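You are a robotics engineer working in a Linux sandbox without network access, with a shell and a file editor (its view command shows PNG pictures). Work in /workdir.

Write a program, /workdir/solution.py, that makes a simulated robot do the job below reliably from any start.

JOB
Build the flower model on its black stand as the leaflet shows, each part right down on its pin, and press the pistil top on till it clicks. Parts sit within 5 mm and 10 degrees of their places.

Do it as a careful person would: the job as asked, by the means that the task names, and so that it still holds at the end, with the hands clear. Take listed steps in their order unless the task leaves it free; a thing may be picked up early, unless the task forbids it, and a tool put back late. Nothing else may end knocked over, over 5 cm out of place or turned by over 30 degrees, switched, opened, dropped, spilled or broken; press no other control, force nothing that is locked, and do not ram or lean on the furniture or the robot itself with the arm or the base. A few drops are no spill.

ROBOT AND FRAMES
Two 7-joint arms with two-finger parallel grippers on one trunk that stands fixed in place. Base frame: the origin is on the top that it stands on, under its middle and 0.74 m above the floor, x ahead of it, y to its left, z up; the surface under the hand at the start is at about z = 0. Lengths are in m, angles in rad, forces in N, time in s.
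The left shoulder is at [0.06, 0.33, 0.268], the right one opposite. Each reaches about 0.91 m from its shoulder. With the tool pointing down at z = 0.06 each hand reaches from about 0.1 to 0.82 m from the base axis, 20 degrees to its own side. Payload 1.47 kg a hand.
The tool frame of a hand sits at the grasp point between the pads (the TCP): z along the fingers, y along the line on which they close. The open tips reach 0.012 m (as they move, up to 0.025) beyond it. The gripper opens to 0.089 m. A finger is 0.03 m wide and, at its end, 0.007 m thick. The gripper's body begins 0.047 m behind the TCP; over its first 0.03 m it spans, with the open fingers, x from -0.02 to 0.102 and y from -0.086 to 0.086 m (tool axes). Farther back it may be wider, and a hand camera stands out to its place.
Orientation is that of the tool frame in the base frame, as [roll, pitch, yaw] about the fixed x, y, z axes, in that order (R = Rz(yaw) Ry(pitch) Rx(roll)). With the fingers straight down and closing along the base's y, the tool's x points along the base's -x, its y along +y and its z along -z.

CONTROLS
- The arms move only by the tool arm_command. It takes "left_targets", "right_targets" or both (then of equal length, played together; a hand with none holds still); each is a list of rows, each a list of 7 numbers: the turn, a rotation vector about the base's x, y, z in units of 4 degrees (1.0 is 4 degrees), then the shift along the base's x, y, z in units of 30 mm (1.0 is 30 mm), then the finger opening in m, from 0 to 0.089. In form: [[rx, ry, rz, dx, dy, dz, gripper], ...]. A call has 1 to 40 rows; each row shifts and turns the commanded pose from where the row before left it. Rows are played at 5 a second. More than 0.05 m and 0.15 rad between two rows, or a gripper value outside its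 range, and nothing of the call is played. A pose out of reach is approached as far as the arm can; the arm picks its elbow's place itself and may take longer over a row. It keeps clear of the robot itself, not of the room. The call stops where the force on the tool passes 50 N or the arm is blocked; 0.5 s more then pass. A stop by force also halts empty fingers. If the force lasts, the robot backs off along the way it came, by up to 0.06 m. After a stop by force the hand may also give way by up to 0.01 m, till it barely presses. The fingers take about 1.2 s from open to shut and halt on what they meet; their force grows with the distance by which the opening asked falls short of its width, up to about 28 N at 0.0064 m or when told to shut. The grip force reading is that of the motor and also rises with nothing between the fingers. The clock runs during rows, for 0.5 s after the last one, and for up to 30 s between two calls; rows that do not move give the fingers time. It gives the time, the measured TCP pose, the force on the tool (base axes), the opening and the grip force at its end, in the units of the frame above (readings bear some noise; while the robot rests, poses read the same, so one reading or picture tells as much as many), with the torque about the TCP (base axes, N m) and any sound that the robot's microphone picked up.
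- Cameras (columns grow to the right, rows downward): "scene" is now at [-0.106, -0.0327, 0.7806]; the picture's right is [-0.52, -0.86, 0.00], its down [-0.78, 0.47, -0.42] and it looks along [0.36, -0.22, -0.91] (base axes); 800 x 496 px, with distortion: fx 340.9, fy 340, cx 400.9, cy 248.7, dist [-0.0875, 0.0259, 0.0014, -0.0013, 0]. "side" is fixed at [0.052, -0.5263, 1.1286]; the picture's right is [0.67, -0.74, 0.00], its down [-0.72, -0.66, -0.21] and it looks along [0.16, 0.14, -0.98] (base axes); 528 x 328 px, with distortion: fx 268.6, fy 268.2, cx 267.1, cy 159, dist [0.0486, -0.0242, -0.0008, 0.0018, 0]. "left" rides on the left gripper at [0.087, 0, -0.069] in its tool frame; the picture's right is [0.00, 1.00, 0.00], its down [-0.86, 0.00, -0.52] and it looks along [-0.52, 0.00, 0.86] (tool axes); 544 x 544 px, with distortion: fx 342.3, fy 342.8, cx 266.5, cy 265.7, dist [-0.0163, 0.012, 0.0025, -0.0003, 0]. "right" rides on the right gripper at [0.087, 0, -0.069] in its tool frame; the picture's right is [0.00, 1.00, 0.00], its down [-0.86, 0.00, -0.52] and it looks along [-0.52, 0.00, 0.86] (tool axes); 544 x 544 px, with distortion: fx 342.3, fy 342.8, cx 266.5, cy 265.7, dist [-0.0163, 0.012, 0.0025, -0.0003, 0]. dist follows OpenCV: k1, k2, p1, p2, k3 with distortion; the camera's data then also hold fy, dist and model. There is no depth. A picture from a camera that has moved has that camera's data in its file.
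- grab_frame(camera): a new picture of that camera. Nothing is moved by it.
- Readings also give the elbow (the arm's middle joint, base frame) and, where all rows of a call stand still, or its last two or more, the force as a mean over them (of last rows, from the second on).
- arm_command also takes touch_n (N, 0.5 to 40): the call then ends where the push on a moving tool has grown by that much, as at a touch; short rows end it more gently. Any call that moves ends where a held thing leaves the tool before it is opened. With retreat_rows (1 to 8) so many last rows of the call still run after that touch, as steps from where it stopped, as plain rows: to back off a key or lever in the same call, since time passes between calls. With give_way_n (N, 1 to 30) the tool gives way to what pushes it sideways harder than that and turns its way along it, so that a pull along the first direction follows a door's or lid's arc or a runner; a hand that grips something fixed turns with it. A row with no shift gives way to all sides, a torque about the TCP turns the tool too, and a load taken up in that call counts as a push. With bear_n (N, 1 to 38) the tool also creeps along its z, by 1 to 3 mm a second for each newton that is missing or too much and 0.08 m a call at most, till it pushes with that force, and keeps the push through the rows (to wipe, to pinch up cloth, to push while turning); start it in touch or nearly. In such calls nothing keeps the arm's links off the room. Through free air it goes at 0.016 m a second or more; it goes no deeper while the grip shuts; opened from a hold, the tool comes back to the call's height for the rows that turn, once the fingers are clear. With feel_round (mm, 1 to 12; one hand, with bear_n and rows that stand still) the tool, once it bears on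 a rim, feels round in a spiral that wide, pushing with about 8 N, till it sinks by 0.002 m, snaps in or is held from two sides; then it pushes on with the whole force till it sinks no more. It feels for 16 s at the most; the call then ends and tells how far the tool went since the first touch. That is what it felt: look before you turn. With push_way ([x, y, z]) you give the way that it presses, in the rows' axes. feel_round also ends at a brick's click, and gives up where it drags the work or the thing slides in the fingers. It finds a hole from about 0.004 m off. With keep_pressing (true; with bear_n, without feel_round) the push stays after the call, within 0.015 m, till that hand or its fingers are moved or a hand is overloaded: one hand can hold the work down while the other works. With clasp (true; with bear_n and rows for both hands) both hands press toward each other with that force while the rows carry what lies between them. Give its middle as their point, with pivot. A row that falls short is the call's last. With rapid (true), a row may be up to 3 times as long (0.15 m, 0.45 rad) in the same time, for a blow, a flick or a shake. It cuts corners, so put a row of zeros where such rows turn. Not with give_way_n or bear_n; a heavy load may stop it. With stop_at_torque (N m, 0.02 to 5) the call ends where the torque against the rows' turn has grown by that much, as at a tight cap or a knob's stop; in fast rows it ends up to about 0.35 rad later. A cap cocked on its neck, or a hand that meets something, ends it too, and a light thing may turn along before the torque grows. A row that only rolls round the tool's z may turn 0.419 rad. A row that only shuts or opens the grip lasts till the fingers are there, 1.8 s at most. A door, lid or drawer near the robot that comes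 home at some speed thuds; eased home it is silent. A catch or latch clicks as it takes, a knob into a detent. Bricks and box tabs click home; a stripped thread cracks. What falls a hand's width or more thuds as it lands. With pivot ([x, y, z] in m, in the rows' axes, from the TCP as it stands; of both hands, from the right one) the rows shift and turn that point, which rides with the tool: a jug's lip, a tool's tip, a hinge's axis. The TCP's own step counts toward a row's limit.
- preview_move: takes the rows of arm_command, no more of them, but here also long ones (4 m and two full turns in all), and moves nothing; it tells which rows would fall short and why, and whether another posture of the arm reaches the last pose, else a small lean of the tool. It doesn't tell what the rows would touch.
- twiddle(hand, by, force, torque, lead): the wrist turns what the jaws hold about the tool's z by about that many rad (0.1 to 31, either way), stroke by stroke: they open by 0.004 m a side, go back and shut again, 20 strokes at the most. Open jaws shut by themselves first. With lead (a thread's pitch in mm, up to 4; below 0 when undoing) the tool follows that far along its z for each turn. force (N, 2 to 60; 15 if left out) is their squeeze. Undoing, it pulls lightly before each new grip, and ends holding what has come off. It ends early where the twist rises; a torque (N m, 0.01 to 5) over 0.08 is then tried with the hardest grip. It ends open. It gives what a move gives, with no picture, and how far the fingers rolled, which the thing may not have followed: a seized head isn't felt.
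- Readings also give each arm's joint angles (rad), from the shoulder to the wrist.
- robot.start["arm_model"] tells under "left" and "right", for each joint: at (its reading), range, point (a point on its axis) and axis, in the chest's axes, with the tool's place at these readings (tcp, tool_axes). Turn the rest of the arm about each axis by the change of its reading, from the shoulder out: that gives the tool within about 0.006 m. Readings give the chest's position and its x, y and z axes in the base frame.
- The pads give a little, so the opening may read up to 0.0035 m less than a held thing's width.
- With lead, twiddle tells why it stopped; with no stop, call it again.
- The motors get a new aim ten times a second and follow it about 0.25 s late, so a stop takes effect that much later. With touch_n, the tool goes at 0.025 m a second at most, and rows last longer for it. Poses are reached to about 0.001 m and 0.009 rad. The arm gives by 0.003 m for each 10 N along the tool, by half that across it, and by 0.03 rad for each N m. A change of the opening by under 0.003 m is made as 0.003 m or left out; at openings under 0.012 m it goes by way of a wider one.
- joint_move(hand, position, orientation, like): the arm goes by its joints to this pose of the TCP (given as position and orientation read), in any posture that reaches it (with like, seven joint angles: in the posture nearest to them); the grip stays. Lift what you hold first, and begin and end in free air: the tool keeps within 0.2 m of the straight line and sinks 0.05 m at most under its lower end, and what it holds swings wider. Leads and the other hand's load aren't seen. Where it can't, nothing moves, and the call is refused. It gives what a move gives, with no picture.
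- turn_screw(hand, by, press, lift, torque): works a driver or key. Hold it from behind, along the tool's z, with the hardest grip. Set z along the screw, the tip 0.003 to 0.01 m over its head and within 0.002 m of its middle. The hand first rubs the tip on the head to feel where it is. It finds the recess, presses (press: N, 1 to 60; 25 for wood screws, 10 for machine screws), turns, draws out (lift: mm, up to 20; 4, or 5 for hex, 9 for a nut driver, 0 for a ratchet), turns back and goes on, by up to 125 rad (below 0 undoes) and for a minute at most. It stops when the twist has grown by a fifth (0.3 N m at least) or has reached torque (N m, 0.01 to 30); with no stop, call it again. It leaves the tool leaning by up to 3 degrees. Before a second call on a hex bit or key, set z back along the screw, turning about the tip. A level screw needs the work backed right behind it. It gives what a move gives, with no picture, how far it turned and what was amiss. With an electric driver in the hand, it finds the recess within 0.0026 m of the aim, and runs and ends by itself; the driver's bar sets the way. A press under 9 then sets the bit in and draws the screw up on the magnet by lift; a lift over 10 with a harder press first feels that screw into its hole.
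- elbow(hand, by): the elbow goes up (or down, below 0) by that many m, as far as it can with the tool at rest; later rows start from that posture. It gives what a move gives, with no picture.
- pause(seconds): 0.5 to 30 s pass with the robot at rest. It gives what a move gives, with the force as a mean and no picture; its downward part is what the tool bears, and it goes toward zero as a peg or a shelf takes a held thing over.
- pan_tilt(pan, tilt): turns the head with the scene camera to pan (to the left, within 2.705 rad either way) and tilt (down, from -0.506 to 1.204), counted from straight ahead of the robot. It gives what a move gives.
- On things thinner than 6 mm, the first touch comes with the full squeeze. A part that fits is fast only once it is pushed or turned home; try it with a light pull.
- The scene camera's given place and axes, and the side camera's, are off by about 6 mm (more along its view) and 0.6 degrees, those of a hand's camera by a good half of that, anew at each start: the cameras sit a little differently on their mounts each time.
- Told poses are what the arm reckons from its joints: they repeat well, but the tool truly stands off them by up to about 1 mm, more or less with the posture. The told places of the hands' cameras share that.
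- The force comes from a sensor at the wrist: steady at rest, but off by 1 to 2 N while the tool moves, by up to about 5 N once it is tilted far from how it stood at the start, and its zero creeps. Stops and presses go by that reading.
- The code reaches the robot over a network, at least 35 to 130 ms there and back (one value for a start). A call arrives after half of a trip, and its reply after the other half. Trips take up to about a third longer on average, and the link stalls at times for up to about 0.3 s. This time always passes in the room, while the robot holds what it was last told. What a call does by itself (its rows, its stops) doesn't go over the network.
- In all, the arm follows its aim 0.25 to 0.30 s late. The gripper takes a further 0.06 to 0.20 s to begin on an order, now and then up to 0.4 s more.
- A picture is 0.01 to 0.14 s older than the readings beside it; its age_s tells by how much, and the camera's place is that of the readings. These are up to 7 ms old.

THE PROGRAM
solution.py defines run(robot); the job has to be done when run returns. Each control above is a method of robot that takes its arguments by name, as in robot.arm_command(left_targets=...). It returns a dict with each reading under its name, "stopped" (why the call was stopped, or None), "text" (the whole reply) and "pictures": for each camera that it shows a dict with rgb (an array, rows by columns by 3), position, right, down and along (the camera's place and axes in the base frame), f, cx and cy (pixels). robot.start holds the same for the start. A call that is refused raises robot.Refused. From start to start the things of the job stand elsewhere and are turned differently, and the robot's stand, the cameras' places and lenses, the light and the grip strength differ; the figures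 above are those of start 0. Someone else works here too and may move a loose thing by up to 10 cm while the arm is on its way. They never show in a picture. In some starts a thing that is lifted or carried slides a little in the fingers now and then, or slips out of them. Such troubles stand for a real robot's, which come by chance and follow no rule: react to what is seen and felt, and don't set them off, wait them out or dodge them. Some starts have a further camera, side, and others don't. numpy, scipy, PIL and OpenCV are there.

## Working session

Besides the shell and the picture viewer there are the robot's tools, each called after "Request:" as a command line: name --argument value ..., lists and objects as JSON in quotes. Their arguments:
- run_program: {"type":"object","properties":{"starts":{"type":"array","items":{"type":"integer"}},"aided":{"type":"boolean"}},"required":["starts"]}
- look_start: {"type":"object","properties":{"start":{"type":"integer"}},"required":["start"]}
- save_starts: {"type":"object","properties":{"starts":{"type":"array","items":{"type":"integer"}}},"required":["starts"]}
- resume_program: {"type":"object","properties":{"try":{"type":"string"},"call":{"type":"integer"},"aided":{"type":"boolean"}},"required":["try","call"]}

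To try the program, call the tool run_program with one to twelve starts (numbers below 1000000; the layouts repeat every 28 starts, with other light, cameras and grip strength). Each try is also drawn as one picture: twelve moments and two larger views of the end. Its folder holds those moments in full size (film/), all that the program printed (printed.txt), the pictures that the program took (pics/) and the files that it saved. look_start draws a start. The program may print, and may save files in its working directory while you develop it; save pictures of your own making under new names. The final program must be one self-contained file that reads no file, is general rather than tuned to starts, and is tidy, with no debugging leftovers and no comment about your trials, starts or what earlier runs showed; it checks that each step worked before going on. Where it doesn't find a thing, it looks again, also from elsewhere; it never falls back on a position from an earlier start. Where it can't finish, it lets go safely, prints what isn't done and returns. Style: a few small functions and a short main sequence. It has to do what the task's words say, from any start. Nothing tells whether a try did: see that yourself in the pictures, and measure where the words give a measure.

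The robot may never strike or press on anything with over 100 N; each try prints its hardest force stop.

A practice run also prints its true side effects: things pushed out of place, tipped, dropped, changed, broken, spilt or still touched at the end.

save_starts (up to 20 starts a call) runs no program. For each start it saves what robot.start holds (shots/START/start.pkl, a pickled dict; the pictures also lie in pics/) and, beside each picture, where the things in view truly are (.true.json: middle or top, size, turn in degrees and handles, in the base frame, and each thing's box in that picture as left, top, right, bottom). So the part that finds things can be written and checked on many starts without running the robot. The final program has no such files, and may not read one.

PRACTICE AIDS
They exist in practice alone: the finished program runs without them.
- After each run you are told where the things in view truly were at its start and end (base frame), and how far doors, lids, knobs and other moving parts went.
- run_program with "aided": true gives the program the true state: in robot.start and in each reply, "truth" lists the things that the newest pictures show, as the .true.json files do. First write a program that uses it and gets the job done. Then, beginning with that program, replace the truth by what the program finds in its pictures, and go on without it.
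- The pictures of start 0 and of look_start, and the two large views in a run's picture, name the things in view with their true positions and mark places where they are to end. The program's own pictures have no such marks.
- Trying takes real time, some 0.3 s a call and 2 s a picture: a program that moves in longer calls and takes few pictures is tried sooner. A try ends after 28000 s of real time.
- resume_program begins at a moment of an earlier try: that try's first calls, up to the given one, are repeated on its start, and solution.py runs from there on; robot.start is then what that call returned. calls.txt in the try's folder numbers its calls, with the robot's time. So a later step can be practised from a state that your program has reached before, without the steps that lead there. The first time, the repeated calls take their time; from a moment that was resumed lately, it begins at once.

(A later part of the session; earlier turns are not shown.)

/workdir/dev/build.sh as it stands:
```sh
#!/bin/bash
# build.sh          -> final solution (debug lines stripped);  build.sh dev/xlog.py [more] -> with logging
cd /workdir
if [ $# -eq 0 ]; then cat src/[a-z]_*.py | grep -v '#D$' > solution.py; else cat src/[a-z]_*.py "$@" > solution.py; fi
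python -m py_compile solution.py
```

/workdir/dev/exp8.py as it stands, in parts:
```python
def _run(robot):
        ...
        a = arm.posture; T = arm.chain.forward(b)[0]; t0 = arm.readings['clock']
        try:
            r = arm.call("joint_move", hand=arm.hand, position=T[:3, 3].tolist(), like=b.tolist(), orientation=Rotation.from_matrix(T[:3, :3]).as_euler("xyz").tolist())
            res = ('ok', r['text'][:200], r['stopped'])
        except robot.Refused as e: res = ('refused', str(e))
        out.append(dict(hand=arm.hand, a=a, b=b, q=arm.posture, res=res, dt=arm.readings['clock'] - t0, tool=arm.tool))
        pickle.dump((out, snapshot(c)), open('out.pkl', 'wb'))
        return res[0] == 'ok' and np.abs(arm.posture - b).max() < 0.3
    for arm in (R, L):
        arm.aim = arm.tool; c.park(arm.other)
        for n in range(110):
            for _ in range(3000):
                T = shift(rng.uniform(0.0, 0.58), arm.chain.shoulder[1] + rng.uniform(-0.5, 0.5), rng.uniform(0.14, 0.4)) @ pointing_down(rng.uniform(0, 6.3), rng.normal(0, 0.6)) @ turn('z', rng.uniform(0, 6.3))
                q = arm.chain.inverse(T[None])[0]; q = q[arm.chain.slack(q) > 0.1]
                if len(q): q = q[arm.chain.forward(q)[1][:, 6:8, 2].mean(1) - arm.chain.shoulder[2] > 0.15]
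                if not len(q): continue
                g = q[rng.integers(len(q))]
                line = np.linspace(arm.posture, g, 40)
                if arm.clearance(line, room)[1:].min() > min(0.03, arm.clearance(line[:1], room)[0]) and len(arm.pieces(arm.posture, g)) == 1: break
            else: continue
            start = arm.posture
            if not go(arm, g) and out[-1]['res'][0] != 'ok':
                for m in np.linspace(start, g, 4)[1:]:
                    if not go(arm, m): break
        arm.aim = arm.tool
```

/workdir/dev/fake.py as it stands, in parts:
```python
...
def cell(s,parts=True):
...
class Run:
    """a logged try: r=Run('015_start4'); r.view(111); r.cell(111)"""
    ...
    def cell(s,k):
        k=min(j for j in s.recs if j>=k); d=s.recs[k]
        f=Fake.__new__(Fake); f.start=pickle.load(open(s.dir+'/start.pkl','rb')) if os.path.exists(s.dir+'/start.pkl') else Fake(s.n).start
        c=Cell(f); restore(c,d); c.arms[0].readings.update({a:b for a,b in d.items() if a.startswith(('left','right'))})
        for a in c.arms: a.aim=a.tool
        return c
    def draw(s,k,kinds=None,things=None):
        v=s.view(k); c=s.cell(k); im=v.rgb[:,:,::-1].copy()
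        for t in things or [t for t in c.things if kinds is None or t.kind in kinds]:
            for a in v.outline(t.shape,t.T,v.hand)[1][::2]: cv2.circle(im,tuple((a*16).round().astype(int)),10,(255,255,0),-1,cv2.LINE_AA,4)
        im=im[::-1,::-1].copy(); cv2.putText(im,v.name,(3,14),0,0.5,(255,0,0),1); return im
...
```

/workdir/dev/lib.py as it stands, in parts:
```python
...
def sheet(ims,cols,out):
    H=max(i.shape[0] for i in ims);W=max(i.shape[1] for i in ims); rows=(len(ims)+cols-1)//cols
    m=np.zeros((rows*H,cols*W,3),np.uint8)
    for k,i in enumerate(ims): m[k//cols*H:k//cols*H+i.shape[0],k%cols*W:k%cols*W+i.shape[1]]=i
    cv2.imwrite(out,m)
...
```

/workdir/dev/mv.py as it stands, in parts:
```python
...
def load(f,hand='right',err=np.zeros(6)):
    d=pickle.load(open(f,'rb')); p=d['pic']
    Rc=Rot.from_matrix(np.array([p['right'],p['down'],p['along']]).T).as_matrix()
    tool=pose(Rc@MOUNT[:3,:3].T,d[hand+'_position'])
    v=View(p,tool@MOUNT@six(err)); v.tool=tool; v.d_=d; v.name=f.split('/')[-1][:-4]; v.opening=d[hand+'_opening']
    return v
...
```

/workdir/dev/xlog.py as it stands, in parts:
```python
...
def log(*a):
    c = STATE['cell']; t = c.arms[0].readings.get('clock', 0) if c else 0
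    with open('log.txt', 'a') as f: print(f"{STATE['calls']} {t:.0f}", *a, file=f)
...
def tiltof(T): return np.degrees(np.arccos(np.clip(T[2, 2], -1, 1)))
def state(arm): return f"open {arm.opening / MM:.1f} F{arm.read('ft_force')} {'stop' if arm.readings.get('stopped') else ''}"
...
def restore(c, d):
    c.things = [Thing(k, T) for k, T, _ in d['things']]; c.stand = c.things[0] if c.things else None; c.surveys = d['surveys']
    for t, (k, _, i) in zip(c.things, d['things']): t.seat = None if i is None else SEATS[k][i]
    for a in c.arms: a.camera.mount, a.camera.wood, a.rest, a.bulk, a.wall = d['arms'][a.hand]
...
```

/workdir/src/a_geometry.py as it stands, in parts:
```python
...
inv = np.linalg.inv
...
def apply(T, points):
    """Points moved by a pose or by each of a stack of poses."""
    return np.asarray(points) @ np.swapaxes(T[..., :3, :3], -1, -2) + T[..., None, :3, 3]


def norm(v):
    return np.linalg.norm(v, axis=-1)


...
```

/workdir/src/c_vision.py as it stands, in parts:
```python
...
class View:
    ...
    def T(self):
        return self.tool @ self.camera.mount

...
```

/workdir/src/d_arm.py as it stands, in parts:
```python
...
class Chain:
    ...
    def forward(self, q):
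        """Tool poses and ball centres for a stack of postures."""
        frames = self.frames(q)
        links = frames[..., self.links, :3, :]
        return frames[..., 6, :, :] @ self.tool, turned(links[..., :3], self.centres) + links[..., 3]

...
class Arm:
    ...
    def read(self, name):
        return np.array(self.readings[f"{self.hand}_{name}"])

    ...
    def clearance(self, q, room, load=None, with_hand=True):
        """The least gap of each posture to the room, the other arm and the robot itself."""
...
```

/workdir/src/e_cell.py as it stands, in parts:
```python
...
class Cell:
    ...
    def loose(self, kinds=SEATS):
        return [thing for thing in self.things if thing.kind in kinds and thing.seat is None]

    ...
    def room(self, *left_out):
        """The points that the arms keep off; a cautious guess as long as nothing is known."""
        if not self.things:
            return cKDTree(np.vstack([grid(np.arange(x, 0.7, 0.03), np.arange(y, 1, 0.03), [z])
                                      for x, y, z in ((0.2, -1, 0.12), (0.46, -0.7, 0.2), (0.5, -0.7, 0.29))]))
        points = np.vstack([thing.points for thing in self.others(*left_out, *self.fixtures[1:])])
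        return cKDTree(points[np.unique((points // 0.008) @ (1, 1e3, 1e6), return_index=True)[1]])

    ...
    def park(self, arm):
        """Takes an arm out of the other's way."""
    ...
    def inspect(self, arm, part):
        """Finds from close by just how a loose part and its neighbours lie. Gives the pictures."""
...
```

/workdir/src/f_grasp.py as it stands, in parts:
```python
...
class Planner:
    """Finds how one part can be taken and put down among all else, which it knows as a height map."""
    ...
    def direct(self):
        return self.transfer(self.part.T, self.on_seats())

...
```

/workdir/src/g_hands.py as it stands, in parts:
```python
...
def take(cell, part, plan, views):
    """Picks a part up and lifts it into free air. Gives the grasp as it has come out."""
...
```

```bash
cd /workdir/dev && cat > t18.py <<'EOF'
from fake import *
for name in ('018_start3','018_start11'):
    out,snap=pickle.load(open(f'/workdir/runs/{name}/out.pkl','rb'))
    r=Run(name); c=r.cell(30); restore(c,snap); room=c.room()
    print(name,len(out), out[0]['res'])
    dev=[np.abs(o['q']-o['b']).max() for o in out if o['res'][0]=='ok']
    print('dev pct',np.percentile(dev,[10,50,75,90,95,100]))
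    for i,o in enumerate(out):
        arm=c.arms[o['hand']=='right']; d=np.abs(o['q']-o['b']).max()
        if o['res'][0]!='ok' or d>0.3:
            line=np.linspace(o['a'],o['b'],30); Ts=arm.chain.forward(line)[0]
            print(i,o['hand'][0],o['res'][0][:3],o['a'].round(2),'->',o['b'].round(2),('got',o['q'].round(2)) if o['res'][0]=='ok' else '', Ts[-1,:3,3].round(2),'lean %.0f'%(180-tiltof(Ts[-1])))
EOF
python t18.py
```

```text
018_start3 220 ('ok', 'clock: 77.2\nleft_position: [0.12, 0.6998, 0.3794]\nleft_orientation: [3.136, -0.009, -0.783]\nleft_ft_force: [0.1, 0.1, 0.0]\nleft_wrist_torque: [-0.02, 0.02, 0.02]\nleft_opening: 0.0889\nleft_grip_force: ', None)
dev pct [0.  0.  0.1 0.1 0.1 0.2]
018_start11 220 ('ok', 'clock: 83.9\nleft_position: [0.1201, 0.6985, 0.3799]\nleft_orientation: [-3.14, -0.007, -0.784]\nleft_ft_force: [0.1, 0.2, -0.2]\nleft_wrist_torque: [-0.02, 0.01, 0.0]\nleft_opening: 0.0889\nleft_grip_force', None)
dev pct [0.  0.  0.1 0.1 0.1 0.2]
```

```bash
cd /workdir && python - <<'EOF'
s=open('dev/exp8.py').read()
s=s.replace("""    for arm in (R, L):
        arm.aim = arm.tool; c.park(arm.other)
        for n in range(110):""","""    kind = 'stamen' if c.stand.T[1, 3] > -0.3 else 'leaf'
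    part = next(p for p in c.loose([kind]) if Planner(c, p).direct())
    views = c.inspect(Planner(c, part).direct().arm, part); plan = Planner(c, part).direct()
    grasp = take(c, part, plan, views); load = apply(inv(grasp.T), part.shape.samples[:40])
    for arm in (plan.arm,):
        for n in range(170):""").replace("arm.clearance(line, room)[1:]","arm.clearance(line, room, load)[1:]").replace("arm.clearance(line[:1], room)","arm.clearance(line[:1], room, load)")
s=s.replace("        arm.aim = arm.tool\n","        arm.aim = arm.tool\n        log(state(arm))\n")
open('dev/exp9.py','w').write(s)
EOF
dev/build.sh dev/xlog.py dev/exp9.py; tail -22 dev/exp9.py
```

```text
        return res[0] == 'ok' and np.abs(arm.posture - b).max() < 0.3
    kind = 'stamen' if c.stand.T[1, 3] > -0.3 else 'leaf'
    part = next(p for p in c.loose([kind]) if Planner(c, p).direct())
    views = c.inspect(Planner(c, part).direct().arm, part); plan = Planner(c, part).direct()
    grasp = take(c, part, plan, views); load = apply(inv(grasp.T), part.shape.samples[:40])
    for arm in (plan.arm,):
        for n in range(170):
            for _ in range(3000):
                T = shift(rng.uniform(0.0, 0.58), arm.chain.shoulder[1] + rng.uniform(-0.5, 0.5), rng.uniform(0.14, 0.4)) @ pointing_down(rng.uniform(0, 6.3), rng.normal(0, 0.6)) @ turn('z', rng.uniform(0, 6.3))
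                q = arm.chain.inverse(T[None])[0]; q = q[arm.chain.slack(q) > 0.1]
                if len(q): q = q[arm.chain.forward(q)[1][:, 6:8, 2].mean(1) - arm.chain.shoulder[2] > 0.15]
                if not len(q): continue
                g = q[rng.integers(len(q))]
                line = np.linspace(arm.posture, g, 40)
                if arm.clearance(line, room, load)[1:].min() > min(0.03, arm.clearance(line[:1], room, load)[0]) and len(arm.pieces(arm.posture, g)) == 1: break
            else: continue
            start = arm.posture
            if not go(arm, g) and out[-1]['res'][0] != 'ok':
                for m in np.linspace(start, g, 4)[1:]:
                    if not go(arm, m): break
        arm.aim = arm.tool
        log(state(arm))
```

Request:
run_program --starts '[3,11]'

```text
start 3: the program ran to its end; ended at 698 s after 242 calls; force stops 0; side effects: none; picture: runs/019_start3/film.png
truly, at the start (base frame, m): flower model stand middle [0.325, -0.435, 0.058], turned 171.0 degrees; model leaf middle [0.494, 0.027, 0.009], turned 36.0 degrees; model leaf middle [0.283, -0.833, 0.029], turned 0.0 degrees; narrow sepal middle [0.193, -0.898, 0.01], turned -21.0 degrees; model petal middle [0.275, -0.05, 0.011], turned 102.0 degrees; stamen middle [0.323, -0.641, 0.042], turned -90.0 degrees; narrow sepal middle [0.379, -0.589, 0.01], turned 21.0 degrees; model petal middle [0.043, -0.202, 0.005], turned 122.0 degrees; stamen middle [0.323, -0.68, 0.042], turned -90.0 degrees; narrow sepal middle [0.11, -0.468, 0.01], turned 105.0 degrees; model petal middle [0.278, -0.258, 0.036], turned 0.0 degrees; stamen middle [0.323, -0.719, 0.042], turned -90.0 degrees; narrow sepal middle [0.583, -0.709, 0.01], turned 69.0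 degrees; model petal middle [0.393, -0.175, 0.036], turned 0.0 degrees; stamen middle [0.323, -0.758, 0.042], turned -90.0 degrees; narrow sepal middle [0.079, -0.596, 0.01], turned -123.0 degrees
truly, at the end (base frame, m): flower model stand middle [0.227, -0.445, 0.058], turned 171.0 degrees; model leaf middle [0.494, 0.027, 0.009], turned 36.0 degrees; model leaf middle [0.63, -0.134, 0.009], turned -29.0 degrees; narrow sepal middle [0.193, -0.898, 0.01], turned -21.0 degrees; model petal middle [0.275, -0.05, 0.011], turned 102.0 degrees; stamen middle [0.323, -0.641, 0.042], turned -90.0 degrees; narrow sepal middle [0.379, -0.589, 0.01], turned 21.0 degrees; model petal middle [0.043, -0.202, 0.005], turned 122.0 degrees; stamen middle [0.323, -0.68, 0.042], turned -90.0 degrees; narrow sepal middle [0.11, -0.468, 0.01], turned 105.0 degrees; model petal middle [0.278, -0.258, 0.036], turned 0.0 degrees; stamen middle [0.323, -0.719, 0.042], turned -90.0 degrees; narrow sepal middle [0.583, -0.709, 0.01], turned 69.0 degrees; model petal middle [0.393, -0.175, 0.036], turned 0.0 degrees; stamen middle [0.323, -0.758, 0.042], turned -90.0 degrees; narrow sepal middle [0.079, -0.596, 0.01], turned -123.0 degrees

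start 11: the program ran to its end; ended at 806 s after 309 calls; force stops 0; side effects: fm stamen2 is still touched; picture: runs/019_start11/film.png
truly, at the start (base frame, m): flower model stand middle [0.337, -0.226, 0.058], turned 89.0 degrees; model leaf middle [0.291, 0.122, 0.029], turned 6.0 degrees; model leaf middle [0.179, -0.635, 0.009], turned 90.0 degrees; narrow sepal middle [0.42, -0.445, 0.02], turned -31.0 degrees; model petal middle [0.129, 0.136, 0.011], turned 177.0 degrees; stamen middle [0.323, -0.441, 0.042], turned -90.0 degrees; narrow sepal middle [0.435, -0.556, 0.02], turned 94.0 degrees; model petal middle [0.188, 0.027, 0.036], turned 6.0 degrees; stamen middle [0.323, -0.48, 0.042], turned -90.0 degrees; narrow sepal middle [0.35, -0.711, 0.01], turned -4.0 degrees; model petal middle [0.197, -0.055, 0.036], turned 6.0 degrees; stamen middle [0.323, -0.519, 0.042], turned -90.0 degrees; narrow sepal middle [0.525, -0.534, 0.01], turned 86.0 degrees; model petal middle [0.303, 0.04, 0.036], turned 6.0 degrees; stamen middle [0.323, -0.558, 0.042], turned -90.0 degrees; narrow sepal middle [0.583, -0.658, 0.01], turned -95.0 degrees
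truly, at the end (base frame, m): flower model stand middle [0.337, -0.226, 0.058], turned 89.0 degrees; model leaf middle [0.291, 0.122, 0.029], turned 6.0 degrees; model leaf middle [0.179, -0.635, 0.009], turned 90.0 degrees; narrow sepal middle [0.42, -0.445, 0.02], turned -31.0 degrees; model petal middle [0.129, 0.136, 0.011], turned 177.0 degrees; stamen middle [0.323, -0.441, 0.042], turned -90.0 degrees; narrow sepal middle [0.435, -0.556, 0.02], turned 94.0 degrees; model petal middle [0.188, 0.027, 0.036], turned 6.0 degrees; stamen middle [0.323, -0.48, 0.042], turned -90.0 degrees; narrow sepal middle [0.35, -0.711, 0.01], turned -4.0 degrees; model petal middle [0.197, -0.055, 0.036], turned 6.0 degrees; stamen middle [0.517, -0.624, 0.281], turned 145.0 degrees; narrow sepal middle [0.525, -0.534, 0.01], turned 86.0 degrees; model petal middle [0.303, 0.04, 0.036], turned 6.0 degrees; stamen middle [0.323, -0.558, 0.042], turned -90.0 degrees; narrow sepal middle [0.583, -0.658, 0.01], turned -95.0 degrees
```

```bash
cd /workdir/dev && cat > t18.py <<'EOF'
from fake import *
rows=[]
for name in ('019_start3','019_start11'):
    out,snap=pickle.load(open(f'/workdir/runs/{name}/out.pkl','rb'))
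    r=Run(name); c=r.cell(30); restore(c,snap); room=c.room()
    print(name,len(out), ''.join('R' if o['res'][0]!='ok' else 'd' if np.abs(o['q']-o['b']).max()>0.3 else '.' for o in out))
    for i,o in enumerate(out[:(None if '11' in name else 20)]):
        arm=c.arms[o['hand']=='right']; d=np.abs(o['q']-o['b']).max()
        line=np.linspace(o['a'],o['b'],30); Ts=arm.chain.forward(line)[0]
        up0=Ts[0,2,:3]; ups=Ts[:,2,:3]   # up in the tool's frame
        tilt=np.degrees(np.arccos(np.clip(ups@up0,-1,1)))
        P=Ts[:,:3,3]
        rows.append((('R' if o['res'][0]!='ok' else 'd' if d>0.3 else '.'),tilt[-1],tilt.max(),norm(P-np.linspace(P[0],P[-1],30)).max(),min(P[0,2],P[-1,2])-P[:,2].min(),np.abs(o['a']-o['b']).max()))
for k in 'Rd.':
    a=np.array([r[1:] for r in rows if r[0]==k]); 
    if len(a): print(k,len(a)); print(np.percentile(np.c_[a,a[:,1]-a[:,0]]*[1,1,1000,1000,1,1],[0,10,50,90,100],axis=0))
EOF
python t18.py
```

```text
019_start3 188 R..RR........R.....R..R..........R....R......d..............................................................................................................................................
019_start11 250 ...R...R......R..........RR....R...............R...............R.d........R.....................R...R......R............R.........R........R...R..................R....R.......R.............R...R....R....R...R..........RR...R......R........RdR....R...
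R 36
[[  6.1   6.1  13.8   0.    0.8   0. ]
 [ 21.9  21.9  33.1   0.    1.5   0. ]
 [ 42.   46.6  75.    0.    2.5   0.7]
 [ 75.8  76.3 103.5  19.    4.2  13.1]
 [108.9 110.8 120.4  24.8   5.5  16. ]]
d 2
[[ 7.   7.1  5.3  0.   0.7  0. ]
 [ 9.4  9.5  5.5  0.   0.7  0. ]
 [18.9 19.   6.6  0.   0.9  0.1]
 [28.5 28.5  7.6  0.   1.1  0.1]
 [30.9 30.9  7.8  0.   1.2  0.1]]
. 232
[[  3.7   4.3   2.    0.    0.4   0. ]
 [  9.6  11.4   7.8   0.    0.6   0. ]
 [ 30.3  31.4  34.7   0.    1.5   0. ]
 [ 60.4  63.2  99.    4.4   3.2   6.6]
 [103.4 103.4 120.   24.4   5.4  36.2]]
```

```bash
cd /workdir/dev && cat > t18.py <<'EOF'
from fake import *
from scipy.spatial.transform import Slerp
rows=[]
for name,n in (('019_start3',47),('019_start11',None)):
    out,snap=pickle.load(open(f'/workdir/runs/{name}/out.pkl','rb'))
    r=Run(name); c=r.cell(30); restore(c,snap); room=c.room()
    for i,o in enumerate(out[:n]):
        arm=c.arms[o['hand']=='right']; d=np.abs(o['q']-o['b']).max()
        line=np.linspace(o['a'],o['b'],30); Ts=arm.chain.forward(line)[0]
        S=Slerp([0,1],Rotation.from_matrix(Ts[[0,-1],:3,:3]))(np.linspace(0,1,30)).as_matrix()
        ang=lambda a,b:np.degrees(np.arccos(np.clip((a*b).sum(-1),-1,1)))
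        ups=Ts[:,2,:3]; zs=Ts[:,:3,2]; P=Ts[:,:3,3]; lean=ang(zs,np.array([0,0,-1]))
        rot=lambda A,B:np.degrees(Rotation.from_matrix(A@np.swapaxes(B,-1,-2)).magnitude())
        f=dict(upend=ang(ups[0],ups[-1]),upmax=ang(ups,ups[0]).max(),upslerp=ang(ups,S[:,2]).max(),upmin=np.minimum(ang(ups,ups[0]),ang(ups,ups[-1])).max(),
          upexc=(ang(ups,ups[0])+ang(ups,ups[-1])).max()-ang(ups[0],ups[-1]),
          zend=ang(zs[0],zs[-1]),zexc=(ang(zs,zs[0])+ang(zs,zs[-1])).max()-ang(zs[0],zs[-1]),zslerp=ang(zs,S[:,:,2]).max(),leanexc=lean.max()-lean[[0,-1]].max(),
          rotend=rot(Ts[0,:3,:3],Ts[-1,:3,:3]),rotsl=rot(Ts[:,:3,:3],S).max(),rotexc=(rot(Ts[:,:3,:3],Ts[0,:3,:3])+rot(Ts[:,:3,:3],Ts[-1,:3,:3])).max()-rot(Ts[0,:3,:3],Ts[-1,:3,:3]),
          off=norm(P-np.linspace(P[0],P[-1],30)).max()*1e3,dist=norm(P[0]-P[-1])*1e3,dq=np.abs(o['a']-o['b']).max(),dq6=np.abs(o['a']-o['b'])[:6].max(),clr=arm.clearance(line,room).min()*1e3,
          **{f'j{k+1}':abs(o['a']-o['b'])[k] for k in range(7)})
        rows.append(('R' if o['res'][0]!='ok' else 'd' if d>0.3 else '.',f,o))
bad=np.array([r[0]!='.' for r in rows])
for k in rows[0][1]:
    v=np.array([r[1][k] for r in rows]); ths=np.sort(v); err=[((v>t)!=bad).sum() for t in ths]
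    print(k,'best thr',ths[np.argmin(err)].round(2),'err',min(err),'min bad',np.sort(v[bad])[:5],'max good',np.sort(v[~bad])[-3:])
for r in rows:
    if r[0]=='d' or r[0]=='R' and r[1]['dq']<1.5: print(r[0],r[2]['a'],r[2]['b'],r[2]['q'],{k:round(float(x)) for k,x in list(r[1].items())[:14]})
EOF
python t18.py
```

```text
upend best thr 103.45 err 41 min bad [3.4 5.9 6.1 6.8 7. ] max good [ 92.8  98.5 103.4]
upmax best thr 98.49 err 41 min bad [ 5.9  6.1  7.1 18.6 20.3] max good [ 92.8  98.5 103.4]
upslerp best thr 35.38 err 38 min bad [1.7 1.9 2.5 2.6 2.6] max good [65.3 67.5 69.3]
upmin best thr 56.12 err 39 min bad [ 3.   3.8  4.2 10.5 11. ] max good [56.1 60.4 63.6]
upexc best thr 45.61 err 38 min bad [0.1 0.2 0.3 0.9 1. ] max good [75.3 78.  89.6]
zend best thr 92.86 err 42 min bad [ 8.9  9.6 12.5 12.5 14.4] max good [87.5 91.3 92.9]
zexc best thr 51.74 err 42 min bad [0.1 0.1 0.1 0.1 0.3] max good [44.9 51.7 56.7]
zslerp best thr 32.62 err 41 min bad [1.8 2.3 2.6 2.6 2.6] max good [37.3 51.5 52.5]
leanexc best thr 10.56 err 41 min bad [0. 0. 0. 0. 0.] max good [18.5 18.7 31. ]
rotend best thr 175.09 err 41 min bad [14.7 31.6 32.1 35.  47.6] max good [174.8 175.1 179.5]
rotsl best thr 179.62 err 41 min bad [1.9 2.4 2.6 2.6 2.7] max good [179.4 179.5 179.6]
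rotexc best thr 329.19 err 42 min bad [0.1 0.1 0.2 0.2 0.3] max good [259.1 307.3 329.2]
off best thr 120.04 err 41 min bad [ 5.3  7.8 13.8 20.1 20.2] max good [118.1 119.1 120. ]
dist best thr 560.75 err 41 min bad [ 58.2  75.9  75.9  86.  105.4] max good [560.7 581.9 639.4]
dq best thr 5.39 err 41 min bad [0.7 0.8 0.8 1.  1.2] max good [5.1 5.4 5.4]
dq6 best thr 2.86 err 36 min bad [0.5 0.6 0.7 0.8 0.8] max good [3.1 3.5 3.8]
clr best thr 222.82 err 42 min bad [-19.3 -13.6   9.4  10.4  31.2] max good [215.1 222.3 222.8]
j1 best thr 2.86 err 40 min bad [0.1 0.2 0.2 0.2 0.3] max good [3.1 3.5 3.8]
j2 best thr 1.72 err 41 min bad [0.  0.  0.  0.1 0.1] max good [1.7 1.7 2. ]
j3 best thr 2.18 err 34 min bad [0.  0.1 0.2 0.3 0.3] max good [2.7 2.7 2.7]
j4 best thr 2.2 err 42 min bad [0. 0. 0. 0. 0.] max good [1.6 1.8 2.2]
j5 best thr 1.27 err 42 min bad [0.  0.  0.  0.1 0.1] max good [1.5 1.8 2.1]
j6 best thr 1.47 err 42 min bad [0. 0. 0. 0. 0.] max good [1.3 1.4 1.5]
j7 best thr 5.39 err 41 min bad [0.  0.1 0.1 0.1 0.2] max good [5.1 5.4 5.4]
R [-1.7  0.   0.8  1.8 -0.2  1.   0.4] [-2.3 -0.1  1.6  1.7 -0.4  1.  -0.3] [-1.7  0.   0.8  1.8 -0.2  1.   0.4] {'upend': 33, 'upmax': 33, 'upslerp': 3, 'upmin': 17, 'upexc': 2, 'zend': 14, 'zexc': 0, 'zslerp': 3, 'leanexc': 0, 'rotend': 59, 'rotsl': 3, 'rotexc': 0, 'off': 14, 'dist': 86}
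R [-0.8 -0.2 -0.8  2.   0.2  1.5 -0.8] [-0.   0.1 -1.7  2.   0.4  1.3 -0.8] [-0.8 -0.2 -0.8  2.   0.2  1.5 -0.8] {'upend': 6, 'upmax': 6, 'upslerp': 4, 'upmin': 3, 'upexc': 3, 'zend': 9, 'zexc': 1, 'zslerp': 3, 'leanexc': 1, 'rotend': 15, 'rotsl': 4, 'rotexc': 1, 'off': 20, 'dist': 76}
d [ 0.9  0.7 -1.9  1.6  0.6  1.9  2.5] [ 1.2  1.  -2.   1.4  0.9  2.5  0.7] [ 1.3  0.9 -2.1  1.6  0.9  2.2  1.1] {'upend': 32, 'upmax': 32, 'upslerp': 3, 'upmin': 18, 'upexc': 5, 'zend': 14, 'zexc': 1, 'zslerp': 3, 'leanexc': 0, 'rotend': 132, 'rotsl': 3, 'rotexc': 0, 'off': 25, 'dist': 309}
R [-1.4 -0.4  1.7  1.9  0.3  1.8  1.6] [-1.1 -0.   0.7  1.7  0.5  2.1  1.7] [-1.4 -0.4  1.7  1.9  0.3  1.8  1.6] {'upend': 31, 'upmax': 31, 'upslerp': 3, 'upmin': 16, 'upexc': 2, 'zend': 45, 'zexc': 0, 'zslerp': 3, 'leanexc': 0, 'rotend': 48, 'rotsl': 3, 'rotexc': 0, 'off': 27, 'dist': 211}
d [ 0.8  0.1  0.2  1.8 -0.3  1.4 -1. ] [ 1.6 -0.  -1.   1.8 -0.1  1.6 -0.2] [ 1.2 -0.  -0.6  1.8 -0.1  1.6 -0.2] {'upend': 7, 'upmax': 7, 'upslerp': 2, 'upmin': 4, 'upexc': 1, 'zend': 13, 'zexc': 1, 'zslerp': 2, 'leanexc': 0, 'rotend': 72, 'rotsl': 2, 'rotexc': 0, 'off': 8, 'dist': 149}
R [ 0.5 -0.9 -1.3  1.5 -0.4  2.2 -1.3] [ 0.9  0.5 -1.6  2.   0.6  1.2 -1.5] [ 0.5 -0.9 -1.3  1.5 -0.4  2.2 -1.3] {'upend': 32, 'upmax': 32, 'upslerp': 8, 'upmin': 16, 'upexc': 1, 'zend': 32, 'zexc': 3, 'zslerp': 9, 'leanexc': 0, 'rotend': 32, 'rotsl': 10, 'rotexc': 5, 'off': 95, 'dist': 425}
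R [ 2.6 -0.4 -1.6  1.7 -0.7  1.4 -1.4] [ 2.1  0.6 -2.1  2.2  0.7  1.8 -0.7] [ 2.6 -0.4 -1.6  1.7 -0.7  1.4 -1.4] {'upend': 28, 'upmax': 28, 'upslerp': 10, 'upmin': 14, 'upexc': 0, 'zend': 51, 'zexc': 19, 'zslerp': 10, 'leanexc': 0, 'rotend': 126, 'rotsl': 10, 'rotexc': 1, 'off': 76, 'dist': 226}
d [ 0.  -0.1 -0.2  2.8 -2.  -1.5 -2.6] [ 0.4  0.  -0.8  2.4 -2.3 -1.5 -2. ] [-0.1  0.  -0.3  2.4 -2.3 -1.5 -2. ] {'upend': 31, 'upmax': 31, 'upslerp': 2, 'upmin': 15, 'upexc': 0, 'zend': 18, 'zexc': 0, 'zslerp': 2, 'leanexc': 0, 'rotend': 32, 'rotsl': 2, 'rotexc': 0, 'off': 5, 'dist': 105}
```

```bash
cd /workdir/dev && cat >> t18.py <<'EOF'
print('dev pct',np.percentile([np.abs(r[2]['q']-r[2]['b']).max() for r in rows if r[0]!='R'],[10,50,75,90,95,100]))
np.set_printoptions(precision=1)
for r in rows[47:130]:
    o=r[2]; print(r[0],o['a'],o['b']-o['a'],'%.2f'%np.abs(o['q']-o['b']).max(),'dt %.1f'%o['dt'],'dist %.0f rot %.0f'%(r[1]['dist'],r[1]['rotend']))
EOF
python t18.py | tail -84
```

```text
dev pct [0.  0.  0.1 0.1 0.1 0.5]
. [-0.3 -0.5 -0.3  2.6 -0.2  1.  -1. ] [-0.3 -0.4  0.5  0.3  0.  -0.3 -0. ] 0.01 dt 1.5 dist 45 rot 28
. [-0.6 -0.9  0.1  2.9 -0.2  0.7 -1. ] [ 1.4  1.1 -0.4 -1.2  0.1  0.9  0.1] 0.03 dt 2.7 dist 384 rot 61
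. [ 0.8  0.2 -0.2  1.7 -0.   1.6 -0.9] [ 0.9 -0.7 -1.   0.3  0.1  0.2  1.7] 0.06 dt 3.0 dist 159 rot 95
R [ 1.6 -0.5 -1.3  2.   0.1  1.9  0.7] [-0.5  1.1  0.3 -1.   0.5 -0.2 -3.4] 3.37 dt 0.0 dist 342 rot 177
. [ 1.6 -0.5 -1.3  2.   0.1  1.9  0.7] [-0.2  0.4  0.1 -0.3  0.2 -0.1 -1.1] 0.04 dt 2.3 dist 126 rot 58
. [ 1.4 -0.1 -1.1  1.7  0.3  1.8 -0.4] [-0.1  0.4  0.1 -0.3  0.2 -0.1 -1.1] 0.12 dt 2.1 dist 119 rot 65
. [ 1.2  0.3 -1.   1.4  0.4  1.7 -1.5] [-0.1  0.4 -0.  -0.3  0.2 -0.1 -1.2] 0.07 dt 2.1 dist 132 rot 69
R [ 1.1  0.7 -0.9  1.   0.5  1.7 -2.6] [ 1.1 -0.1 -1.3  1.5 -1.5 -0.4  5.5] 5.48 dt 0.0 dist 566 rot 92
. [ 1.1  0.7 -0.9  1.   0.5  1.7 -2.6] [ 0.4 -0.  -0.4  0.5 -0.5 -0.1  1.8] 0.05 dt 3.1 dist 217 rot 120
. [ 1.5  0.6 -1.3  1.5 -0.   1.5 -0.8] [ 0.4  0.  -0.5  0.5 -0.5 -0.1  1.8] 0.03 dt 2.8 dist 210 rot 107
. [ 1.8  0.6 -1.8  2.  -0.5  1.4  1. ] [ 0.4 -0.1 -0.4  0.5 -0.5 -0.1  1.9] 0.10 dt 2.8 dist 161 rot 90
. [ 2.1  0.6 -2.1  2.5 -1.   1.2  2.8] [-0.2  0.1 -0.3 -0.4  1.4  0.3 -2.2] 0.08 dt 3.7 dist 140 rot 99
. [ 1.9  0.7 -2.4  2.1  0.5  1.6  0.6] [-0.2  0.  -0.4  0.4 -0.1  0.2  0.9] 0.12 dt 1.8 dist 227 rot 92
. [ 1.6  0.8 -2.8  2.5  0.5  1.8  1.5] [ 0.4 -0.3  0.4 -0.1  0.1 -0.5  1.4] 0.03 dt 2.8 dist 188 rot 47
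R [ 2.   0.5 -2.4  2.4  0.5  1.3  2.9] [-3.1 -0.3  1.9 -0.9 -0.1  0.5 -4.6] 4.63 dt 0.0 dist 448 rot 142
. [ 2.   0.5 -2.4  2.4  0.5  1.3  2.9] [-1.  -0.1  0.6 -0.3 -0.   0.2 -1.5] 0.03 dt 2.8 dist 137 rot 69
. [ 1.   0.4 -1.8  2.1  0.5  1.5  1.3] [-1.  -0.1  0.6 -0.3 -0.   0.2 -1.5] 0.02 dt 2.9 dist 150 rot 76
. [-0.1  0.3 -1.1  1.8  0.5  1.7 -0.2] [-1.  -0.1  0.6 -0.3 -0.   0.2 -1.5] 0.01 dt 2.5 dist 200 rot 80
. [-1.1  0.2 -0.5  1.5  0.5  1.8 -1.8] [-0.3 -1.   1.5  1.2 -0.9 -0.9  1. ] 0.05 dt 2.7 dist 235 rot 88
. [-1.3 -0.7  0.9  2.8 -0.5  0.9 -0.8] [ 1.7  0.1 -1.  -0.3  0.4  0.2  0.5] 0.01 dt 2.9 dist 389 rot 61
. [ 0.4 -0.6 -0.   2.4 -0.1  1.1 -0.3] [-0.3  0.3  0.5  0.2 -0.3  0.6 -2.2] 0.01 dt 3.6 dist 233 rot 150
. [ 0.1 -0.3  0.5  2.6 -0.4  1.7 -2.5] [ 0.3  0.4 -1.4 -1.   0.8 -0.1  2. ] 0.10 dt 3.2 dist 350 rot 174
. [ 0.3  0.1 -0.8  1.6  0.4  1.6 -0.5] [-2.2  0.4  1.3 -0.1 -0.3  0.   1.2] 0.07 dt 3.5 dist 514 rot 117
. [-1.9  0.4  0.5  1.5  0.1  1.6  0.7] [ 0.5 -1.3 -0.4  1.2  0.1 -0.5  2.1] 0.01 dt 3.4 dist 215 rot 121
. [-1.4 -0.9  0.   2.7  0.3  1.1  2.7] [-0.1  0.6  1.7 -0.8  0.   0.7 -1.1] 0.06 dt 3.1 dist 493 rot 163
R [-1.4 -0.4  1.7  1.9  0.3  1.8  1.6] [ 1.1  1.1 -3.  -0.4  0.5  0.9  0.2] 3.03 dt 0.0 dist 448 rot 115
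R [-1.4 -0.4  1.7  1.9  0.3  1.8  1.6] [ 0.4  0.4 -1.  -0.1  0.2  0.3  0.1] 1.01 dt 0.0 dist 211 rot 48
. [-1.4 -0.4  1.7  1.9  0.3  1.8  1.6] [ 0.8  1.1  0.5  0.  -0.9 -0.3 -0.4] 0.02 dt 3.0 dist 273 rot 114
. [-0.7  0.7  2.2  1.9 -0.6  1.5  1.1] [-0.9  0.1 -0.4  0.5 -0.5  0.4 -2.3] 0.03 dt 3.9 dist 582 rot 95
. [-1.5  0.8  1.7  2.3 -1.1  1.9 -1.2] [-0.3  0.1  0.2 -0.2  0.7  0.1 -0.5] 0.03 dt 2.5 dist 155 rot 55
. [-1.8  0.9  2.   2.1 -0.4  2.  -1.6] [ 1.7 -0.2 -0.4 -0.5 -0.1 -0.2  2.4] 0.06 dt 3.8 dist 437 rot 92
R [-0.1  0.6  1.5  1.6 -0.5  1.8  0.8] [-1.3 -1.3 -0.5  0.6  0.6 -0.1  1.6] 1.63 dt 0.0 dist 454 rot 154
. [-0.1  0.6  1.5  1.6 -0.5  1.8  0.8] [-0.4 -0.4 -0.2  0.2  0.2 -0.   0.5] 0.04 dt 1.9 dist 167 rot 65
. [-0.5  0.3  1.4  1.8 -0.3  1.8  1.3] [-0.4 -0.4 -0.2  0.2  0.2 -0.1  0.5] 0.01 dt 2.0 dist 163 rot 69
. [-1.  -0.2  1.2  2.  -0.   1.7  1.8] [-0.4 -0.4 -0.2  0.2  0.2 -0.1  0.5] 0.02 dt 1.6 dist 149 rot 72
. [-1.4 -0.6  1.   2.2  0.2  1.7  2.4] [ 0.2  0.9 -0.9 -0.3 -0.2 -0.7 -3.8] 0.01 dt 5.1 dist 379 rot 168
. [-1.2  0.3  0.2  1.9 -0.   1.  -1.4] [ 1.7 -0.9 -1.   0.3 -0.7  0.2  1.1] 0.01 dt 2.8 dist 256 rot 25
. [ 0.5 -0.6 -0.9  2.2 -0.7  1.2 -0.3] [-2.5  1.   2.2 -0.9  0.1  0.5  1.1] 0.08 dt 3.8 dist 268 rot 103
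. [-2.   0.4  1.3  1.3 -0.5  1.6  0.8] [ 0.7  0.3 -0.4 -0.4 -0.   0.2 -1.1] 0.06 dt 2.0 dist 113 rot 67
. [-1.4  0.7  0.8  0.9 -0.5  1.8 -0.3] [-0.3 -0.4  0.2  0.5  0.3 -0.2 -2.2] 0.04 dt 3.5 dist 120 rot 130
. [-1.6  0.2  0.9  1.4 -0.2  1.6 -2.5] [-0.4 -0.   1.3  0.6  0.2 -0.2  0.6] 0.13 dt 2.2 dist 479 rot 21
. [-1.9  0.3  2.1  2.  -0.   1.4 -1.8] [ 0.   0.4 -0.4 -0.1 -0.8  0.   4.7] 0.08 dt 6.1 dist 359 rot 77
. [-1.9  0.6  1.6  1.9 -0.7  1.3  2.8] [ 0.6 -0.2 -0.7 -0.4  0.8  0.1 -2.3] 0.06 dt 3.6 dist 110 rot 112
. [-1.3  0.4  0.9  1.5  0.1  1.4  0.5] [-0.6  0.1 -1.   0.2  0.5  0.4 -1.6] 0.02 dt 2.7 dist 545 rot 47
. [-1.9  0.5 -0.1  1.7  0.6  1.8 -1. ] [-0.4  0.1  1.5 -0.4 -0.6  0.1  3.3] 0.09 dt 4.5 dist 305 rot 129
. [-2.3  0.5  1.3  1.3 -0.   1.9  2.2] [ 2.3 -0.8 -2.1  0.7 -0.2 -0.6 -1.5] 0.03 dt 3.6 dist 163 rot 106
. [ 0.1 -0.3 -0.8  2.  -0.2  1.3  0.7] [ 1.9 -0.  -2.  -0.2  0.1 -0.5 -0.4] 0.13 dt 3.1 dist 196 rot 20
R [ 1.9 -0.3 -2.7  1.8 -0.1  0.8  0.3] [-3.6  0.   3.8  0.1  0.2  1.2 -1.5] 3.79 dt 0.0 dist 352 rot 100
. [ 1.9 -0.3 -2.7  1.8 -0.1  0.8  0.3] [-1.2  0.   1.3  0.   0.1  0.4 -0.5] 0.01 dt 2.8 dist 141 rot 30
. [ 0.7 -0.3 -1.5  1.9 -0.1  1.2 -0.2] [-1.2  0.   1.3  0.   0.   0.4 -0.5] 0.01 dt 2.3 dist 143 rot 35
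. [-0.5 -0.3 -0.2  1.9 -0.   1.6 -0.7] [-1.2  0.   1.3  0.   0.   0.4 -0.5] 0.10 dt 2.2 dist 118 rot 43
. [-1.6 -0.2  1.   1.9 -0.   2.  -1.1] [-1.2 -0.5  0.6 -0.4  1.  -0.5 -0.3] 0.03 dt 2.5 dist 312 rot 55
. [-2.8 -0.7  1.6  1.6  1.   1.4 -1.4] [ 2.2 -0.1 -1.6  0.9 -0.9 -0.3  3. ] 0.01 dt 4.5 dist 267 rot 138
. [-0.6 -0.8  0.   2.4  0.1  1.1  1.6] [ 2.6  0.2 -2.7 -1.4  0.4  0.8 -3.3] 0.16 dt 5.4 dist 209 rot 179
. [ 1.9 -0.6 -2.5  1.   0.5  1.9 -1.6] [-0.7 -0.4  2.1  1.6 -1.1 -0.1  2.6] 0.08 dt 5.5 dist 423 rot 85
. [ 1.1 -1.  -0.4  2.6 -0.6  1.7  1. ] [ 0.4  0.2 -0.8 -0.2  0.4 -1.1 -1. ] 0.04 dt 2.4 dist 253 rot 64
. [ 1.5 -0.7 -1.2  2.5 -0.2  0.6 -0.1] [-3.5  1.   2.7 -0.7  0.3  0.7 -0.7] 0.03 dt 4.9 dist 450 rot 28
. [-2.   0.2  1.5  1.8  0.1  1.3 -0.8] [ 1.1  0.2 -1.  -0.3 -0.2 -0.1  3.6] 0.06 dt 5.3 dist 130 rot 160
. [-0.9  0.4  0.4  1.5 -0.1  1.3  2.7] [-1.8  0.2  2.5  0.8 -0.2  0.2 -4.6] 0.16 dt 5.9 dist 374 rot 51
. [-2.5  0.6  2.8  2.3 -0.4  1.5 -1.8] [ 2.6 -0.1 -1.9 -0.5  0.1  0.1  3.7] 0.03 dt 5.4 dist 338 rot 172
. [ 0.   0.5  0.9  1.8 -0.2  1.6  1.9] [-0.2  0.2  0.4 -0.6 -0.5  0.1 -2.6] 0.04 dt 3.9 dist 266 rot 142
. [-0.1  0.7  1.2  1.2 -0.7  1.7 -0.7] [-0.6  0.1  0.4  0.4 -0.   0.  -0.4] 0.04 dt 1.7 dist 159 rot 21
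. [-0.8  0.7  1.6  1.6 -0.7  1.7 -1.1] [ 0.7 -0.5 -0.2  0.1  0.3 -0.4 -0.8] 0.01 dt 1.8 dist 416 rot 84
R [-0.   0.2  1.4  1.8 -0.4  1.3 -1.9] [ 2.4 -0.4 -3.5  0.1  0.4  0.4  2.6] 3.49 dt 0.0 dist 410 rot 148
. [-0.   0.2  1.4  1.8 -0.4  1.3 -1.9] [ 0.8 -0.1 -1.2  0.   0.1  0.1  0.9] 0.01 dt 2.6 dist 161 rot 72
d [ 0.8  0.1  0.2  1.8 -0.3  1.4 -1. ] [ 0.8 -0.1 -1.2  0.   0.1  0.1  0.9] 0.36 dt 2.1 dist 149 rot 72
. [ 1.2 -0.  -0.6  1.8 -0.1  1.6 -0.2] [ 0.4 -1.  -1.1 -0.2 -0.9  1.2 -1.7] 0.01 dt 3.1 dist 561 rot 90
. [ 1.6 -1.  -1.7  1.6 -1.1  2.7 -1.9] [-1.9 -0.   1.5  1.   1.2 -1.1 -0.1] 0.01 dt 3.2 dist 304 rot 71
. [-0.2 -1.  -0.2  2.6  0.2  1.6 -2. ] [ 0.2  1.4 -0.3 -1.3 -0.6  0.6  2.2] 0.05 dt 4.3 dist 289 rot 163
. [-0.1  0.4 -0.5  1.3 -0.5  2.2  0.2] [ 0.9 -1.5  0.4  1.1  0.4 -0.7  2.5] 0.08 dt 3.8 dist 436 rot 85
. [ 0.7 -1.1 -0.   2.4  0.   1.5  2.7] [-0.8  1.2  0.3 -0.7 -0.1 -0.2 -2.7] 0.02 dt 4.0 dist 351 rot 133
. [-0.   0.1  0.3  1.7 -0.1  1.3 -0.1] [-1.9 -0.8  0.4  0.3  0.3  0.7 -1.6] 0.11 dt 2.8 dist 472 rot 23
. [-1.8 -0.6  0.6  2.   0.2  2.  -1.6] [-1.1  1.1  0.4 -0.   0.5 -0.8 -0.9] 0.04 dt 2.7 dist 404 rot 77
. [-2.8  0.5  0.9  1.9  0.6  1.3 -2.5] [ 1.4 -0.3 -0.6 -0.5 -0.8  0.5  3.2] 0.01 dt 5.1 dist 250 rot 135
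R [-1.4  0.2  0.3  1.5 -0.1  1.7  0.7] [ 3.7 -0.7 -2.8  0.5 -0.7  0.2 -1.5] 3.69 dt 0.0 dist 299 rot 153
. [-1.4  0.2  0.3  1.5 -0.1  1.7  0.7] [ 1.2 -0.2 -0.9  0.2 -0.2  0.1 -0.5] 0.04 dt 2.4 dist 98 rot 45
. [-0.3 -0.1 -0.6  1.6 -0.3  1.8  0.2] [ 1.3 -0.2 -1.   0.2 -0.2  0.1 -0.5] 0.01 dt 2.3 dist 102 rot 52
. [ 1.  -0.3 -1.6  1.8 -0.6  1.8 -0.3] [ 1.2 -0.2 -0.9  0.2 -0.2  0.1 -0.5] 0.10 dt 2.1 dist 173 rot 66
. [ 2.2 -0.6 -2.4  2.  -0.8  2.  -0.8] [-0.5  1.   1.  -0.3  1.1 -0.7 -2.1] 0.08 dt 3.6 dist 539 rot 131
. [ 1.6  0.4 -1.4  1.7  0.2  1.2 -2.8] [-1.4 -1.   0.5  0.2 -0.3  0.3  0.3] 0.01 dt 2.7 dist 529 rot 70
. [ 0.3 -0.6 -0.9  1.9 -0.1  1.6 -2.5] [-2.   1.2  2.4 -0.2 -0.6  0.3  0.2] 0.03 dt 4.0 dist 148 rot 39
. [-1.8  0.6  1.5  1.7 -0.7  1.8 -2.3] [ 0.1  0.2 -0.1 -0.1 -0.1 -0.4  1.4] 0.05 dt 2.4 dist 132 rot 87
. [-1.7  0.7  1.3  1.5 -0.7  1.4 -0.9] [ 1.8 -1.6 -1.5  0.7  0.7  0.4  0.9] 0.01 dt 3.7 dist 468 rot 34
```

```bash
cd /workdir/dev && cat > v.py <<'EOF'
"""v.py run k k k [kinds=..] -> my/v.png"""
from fake import *
r=Run(sys.argv[1]); ks=[int(a) for a in sys.argv[2:] if a.isdigit()]
kinds=next((a[6:].split(',') for a in sys.argv if a.startswith('kinds=')),[])
ims=[cv2.resize(r.draw(min(j for j in r.recs if j>=k),kinds or ['none']),(400,400),interpolation=cv2.INTER_AREA) for k in ks]
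sheet(ims,min(4,len(ims)),'/workdir/my/v.png')
EOF
sed -n '/^92 /,/^120 /p' ../runs/017_start3/log.txt | cut -c1-150; grep "^58[38] " ../runs/017_start3/log.txt | cut -c1-150; python v.py 017_start3 101 107 108 110 585 588 819 821
```

```text
92 174 leaf direct [0.56, -0.12, 0.01] l w45+11 tip[45, 0, 24] lean 18/0 to [0.26, -0.37]
97 182   inspect leaf 2 0.74 moved [ 0.6  0.  -0.1] tilt 18
97 182   plan l w45+11 tip[45, 0, 24] lean 18/0 to [0.26, -0.37]
101 189   before 0.64 0.98 [0. 0.2 0. ][0.4 -0.1 0.1] v101
104 194   grip 45.3 open 46.4 F[0.  0.1 0.3] 
107 199   held 0.06 [0.4 0. -0.5][0.3 -0.7 -0.4] open 44.8 v107
107 199   SLID? 0.21 [2.7 -2.3 8.1][-0.6 18.  1.2]
108 199   held 0.26 [1.1 -0.1 -1.4][0.3 -2. -0.2] open 44.8 v108
108 199   SLID? 0.35 [36.9 -5.3 -23.3][-5.6 -36.2  0.4]
110 202   held 0.44 [0. -0.6 -0.5][-1.1 -0.6 0. ] open 44.8 v110
112 210   down [0.5 0.1 -1.5][-0.1 -0.2 0.2] open 44.5 F[0.4 0.3 0. ] 
115 216 TROUBLE the leaf can't get there as it is held
115 216 leaf direct [0.5, 0.0, 0.01] l w45+11 tip[45, 0, 24] lean 18/0 to [0.26, -0.37]
120 228   inspect leaf 2 0.65 moved [4.  1.6 1.6] tilt 48
583 1131   stand 0.52 [0. 0.1 0.8][0.1 0. -0. ]
583 1131   on pin 0.78 [0.2 -0.2 0.4][0.2 1. -0.6] v582
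583 1131 cup direct [0.37, -0.68, 0.02] r w33+11 tip[-14, 0, 13] lean 24/24 to [0.33, -0.44]
588 1144   inspect cup 2 0.83 moved [0.3 0.3 0.7] tilt 0
588 1144 TROUBLE a cup is no longer where it was
588 1144 TROUBLE a cup is missing
```

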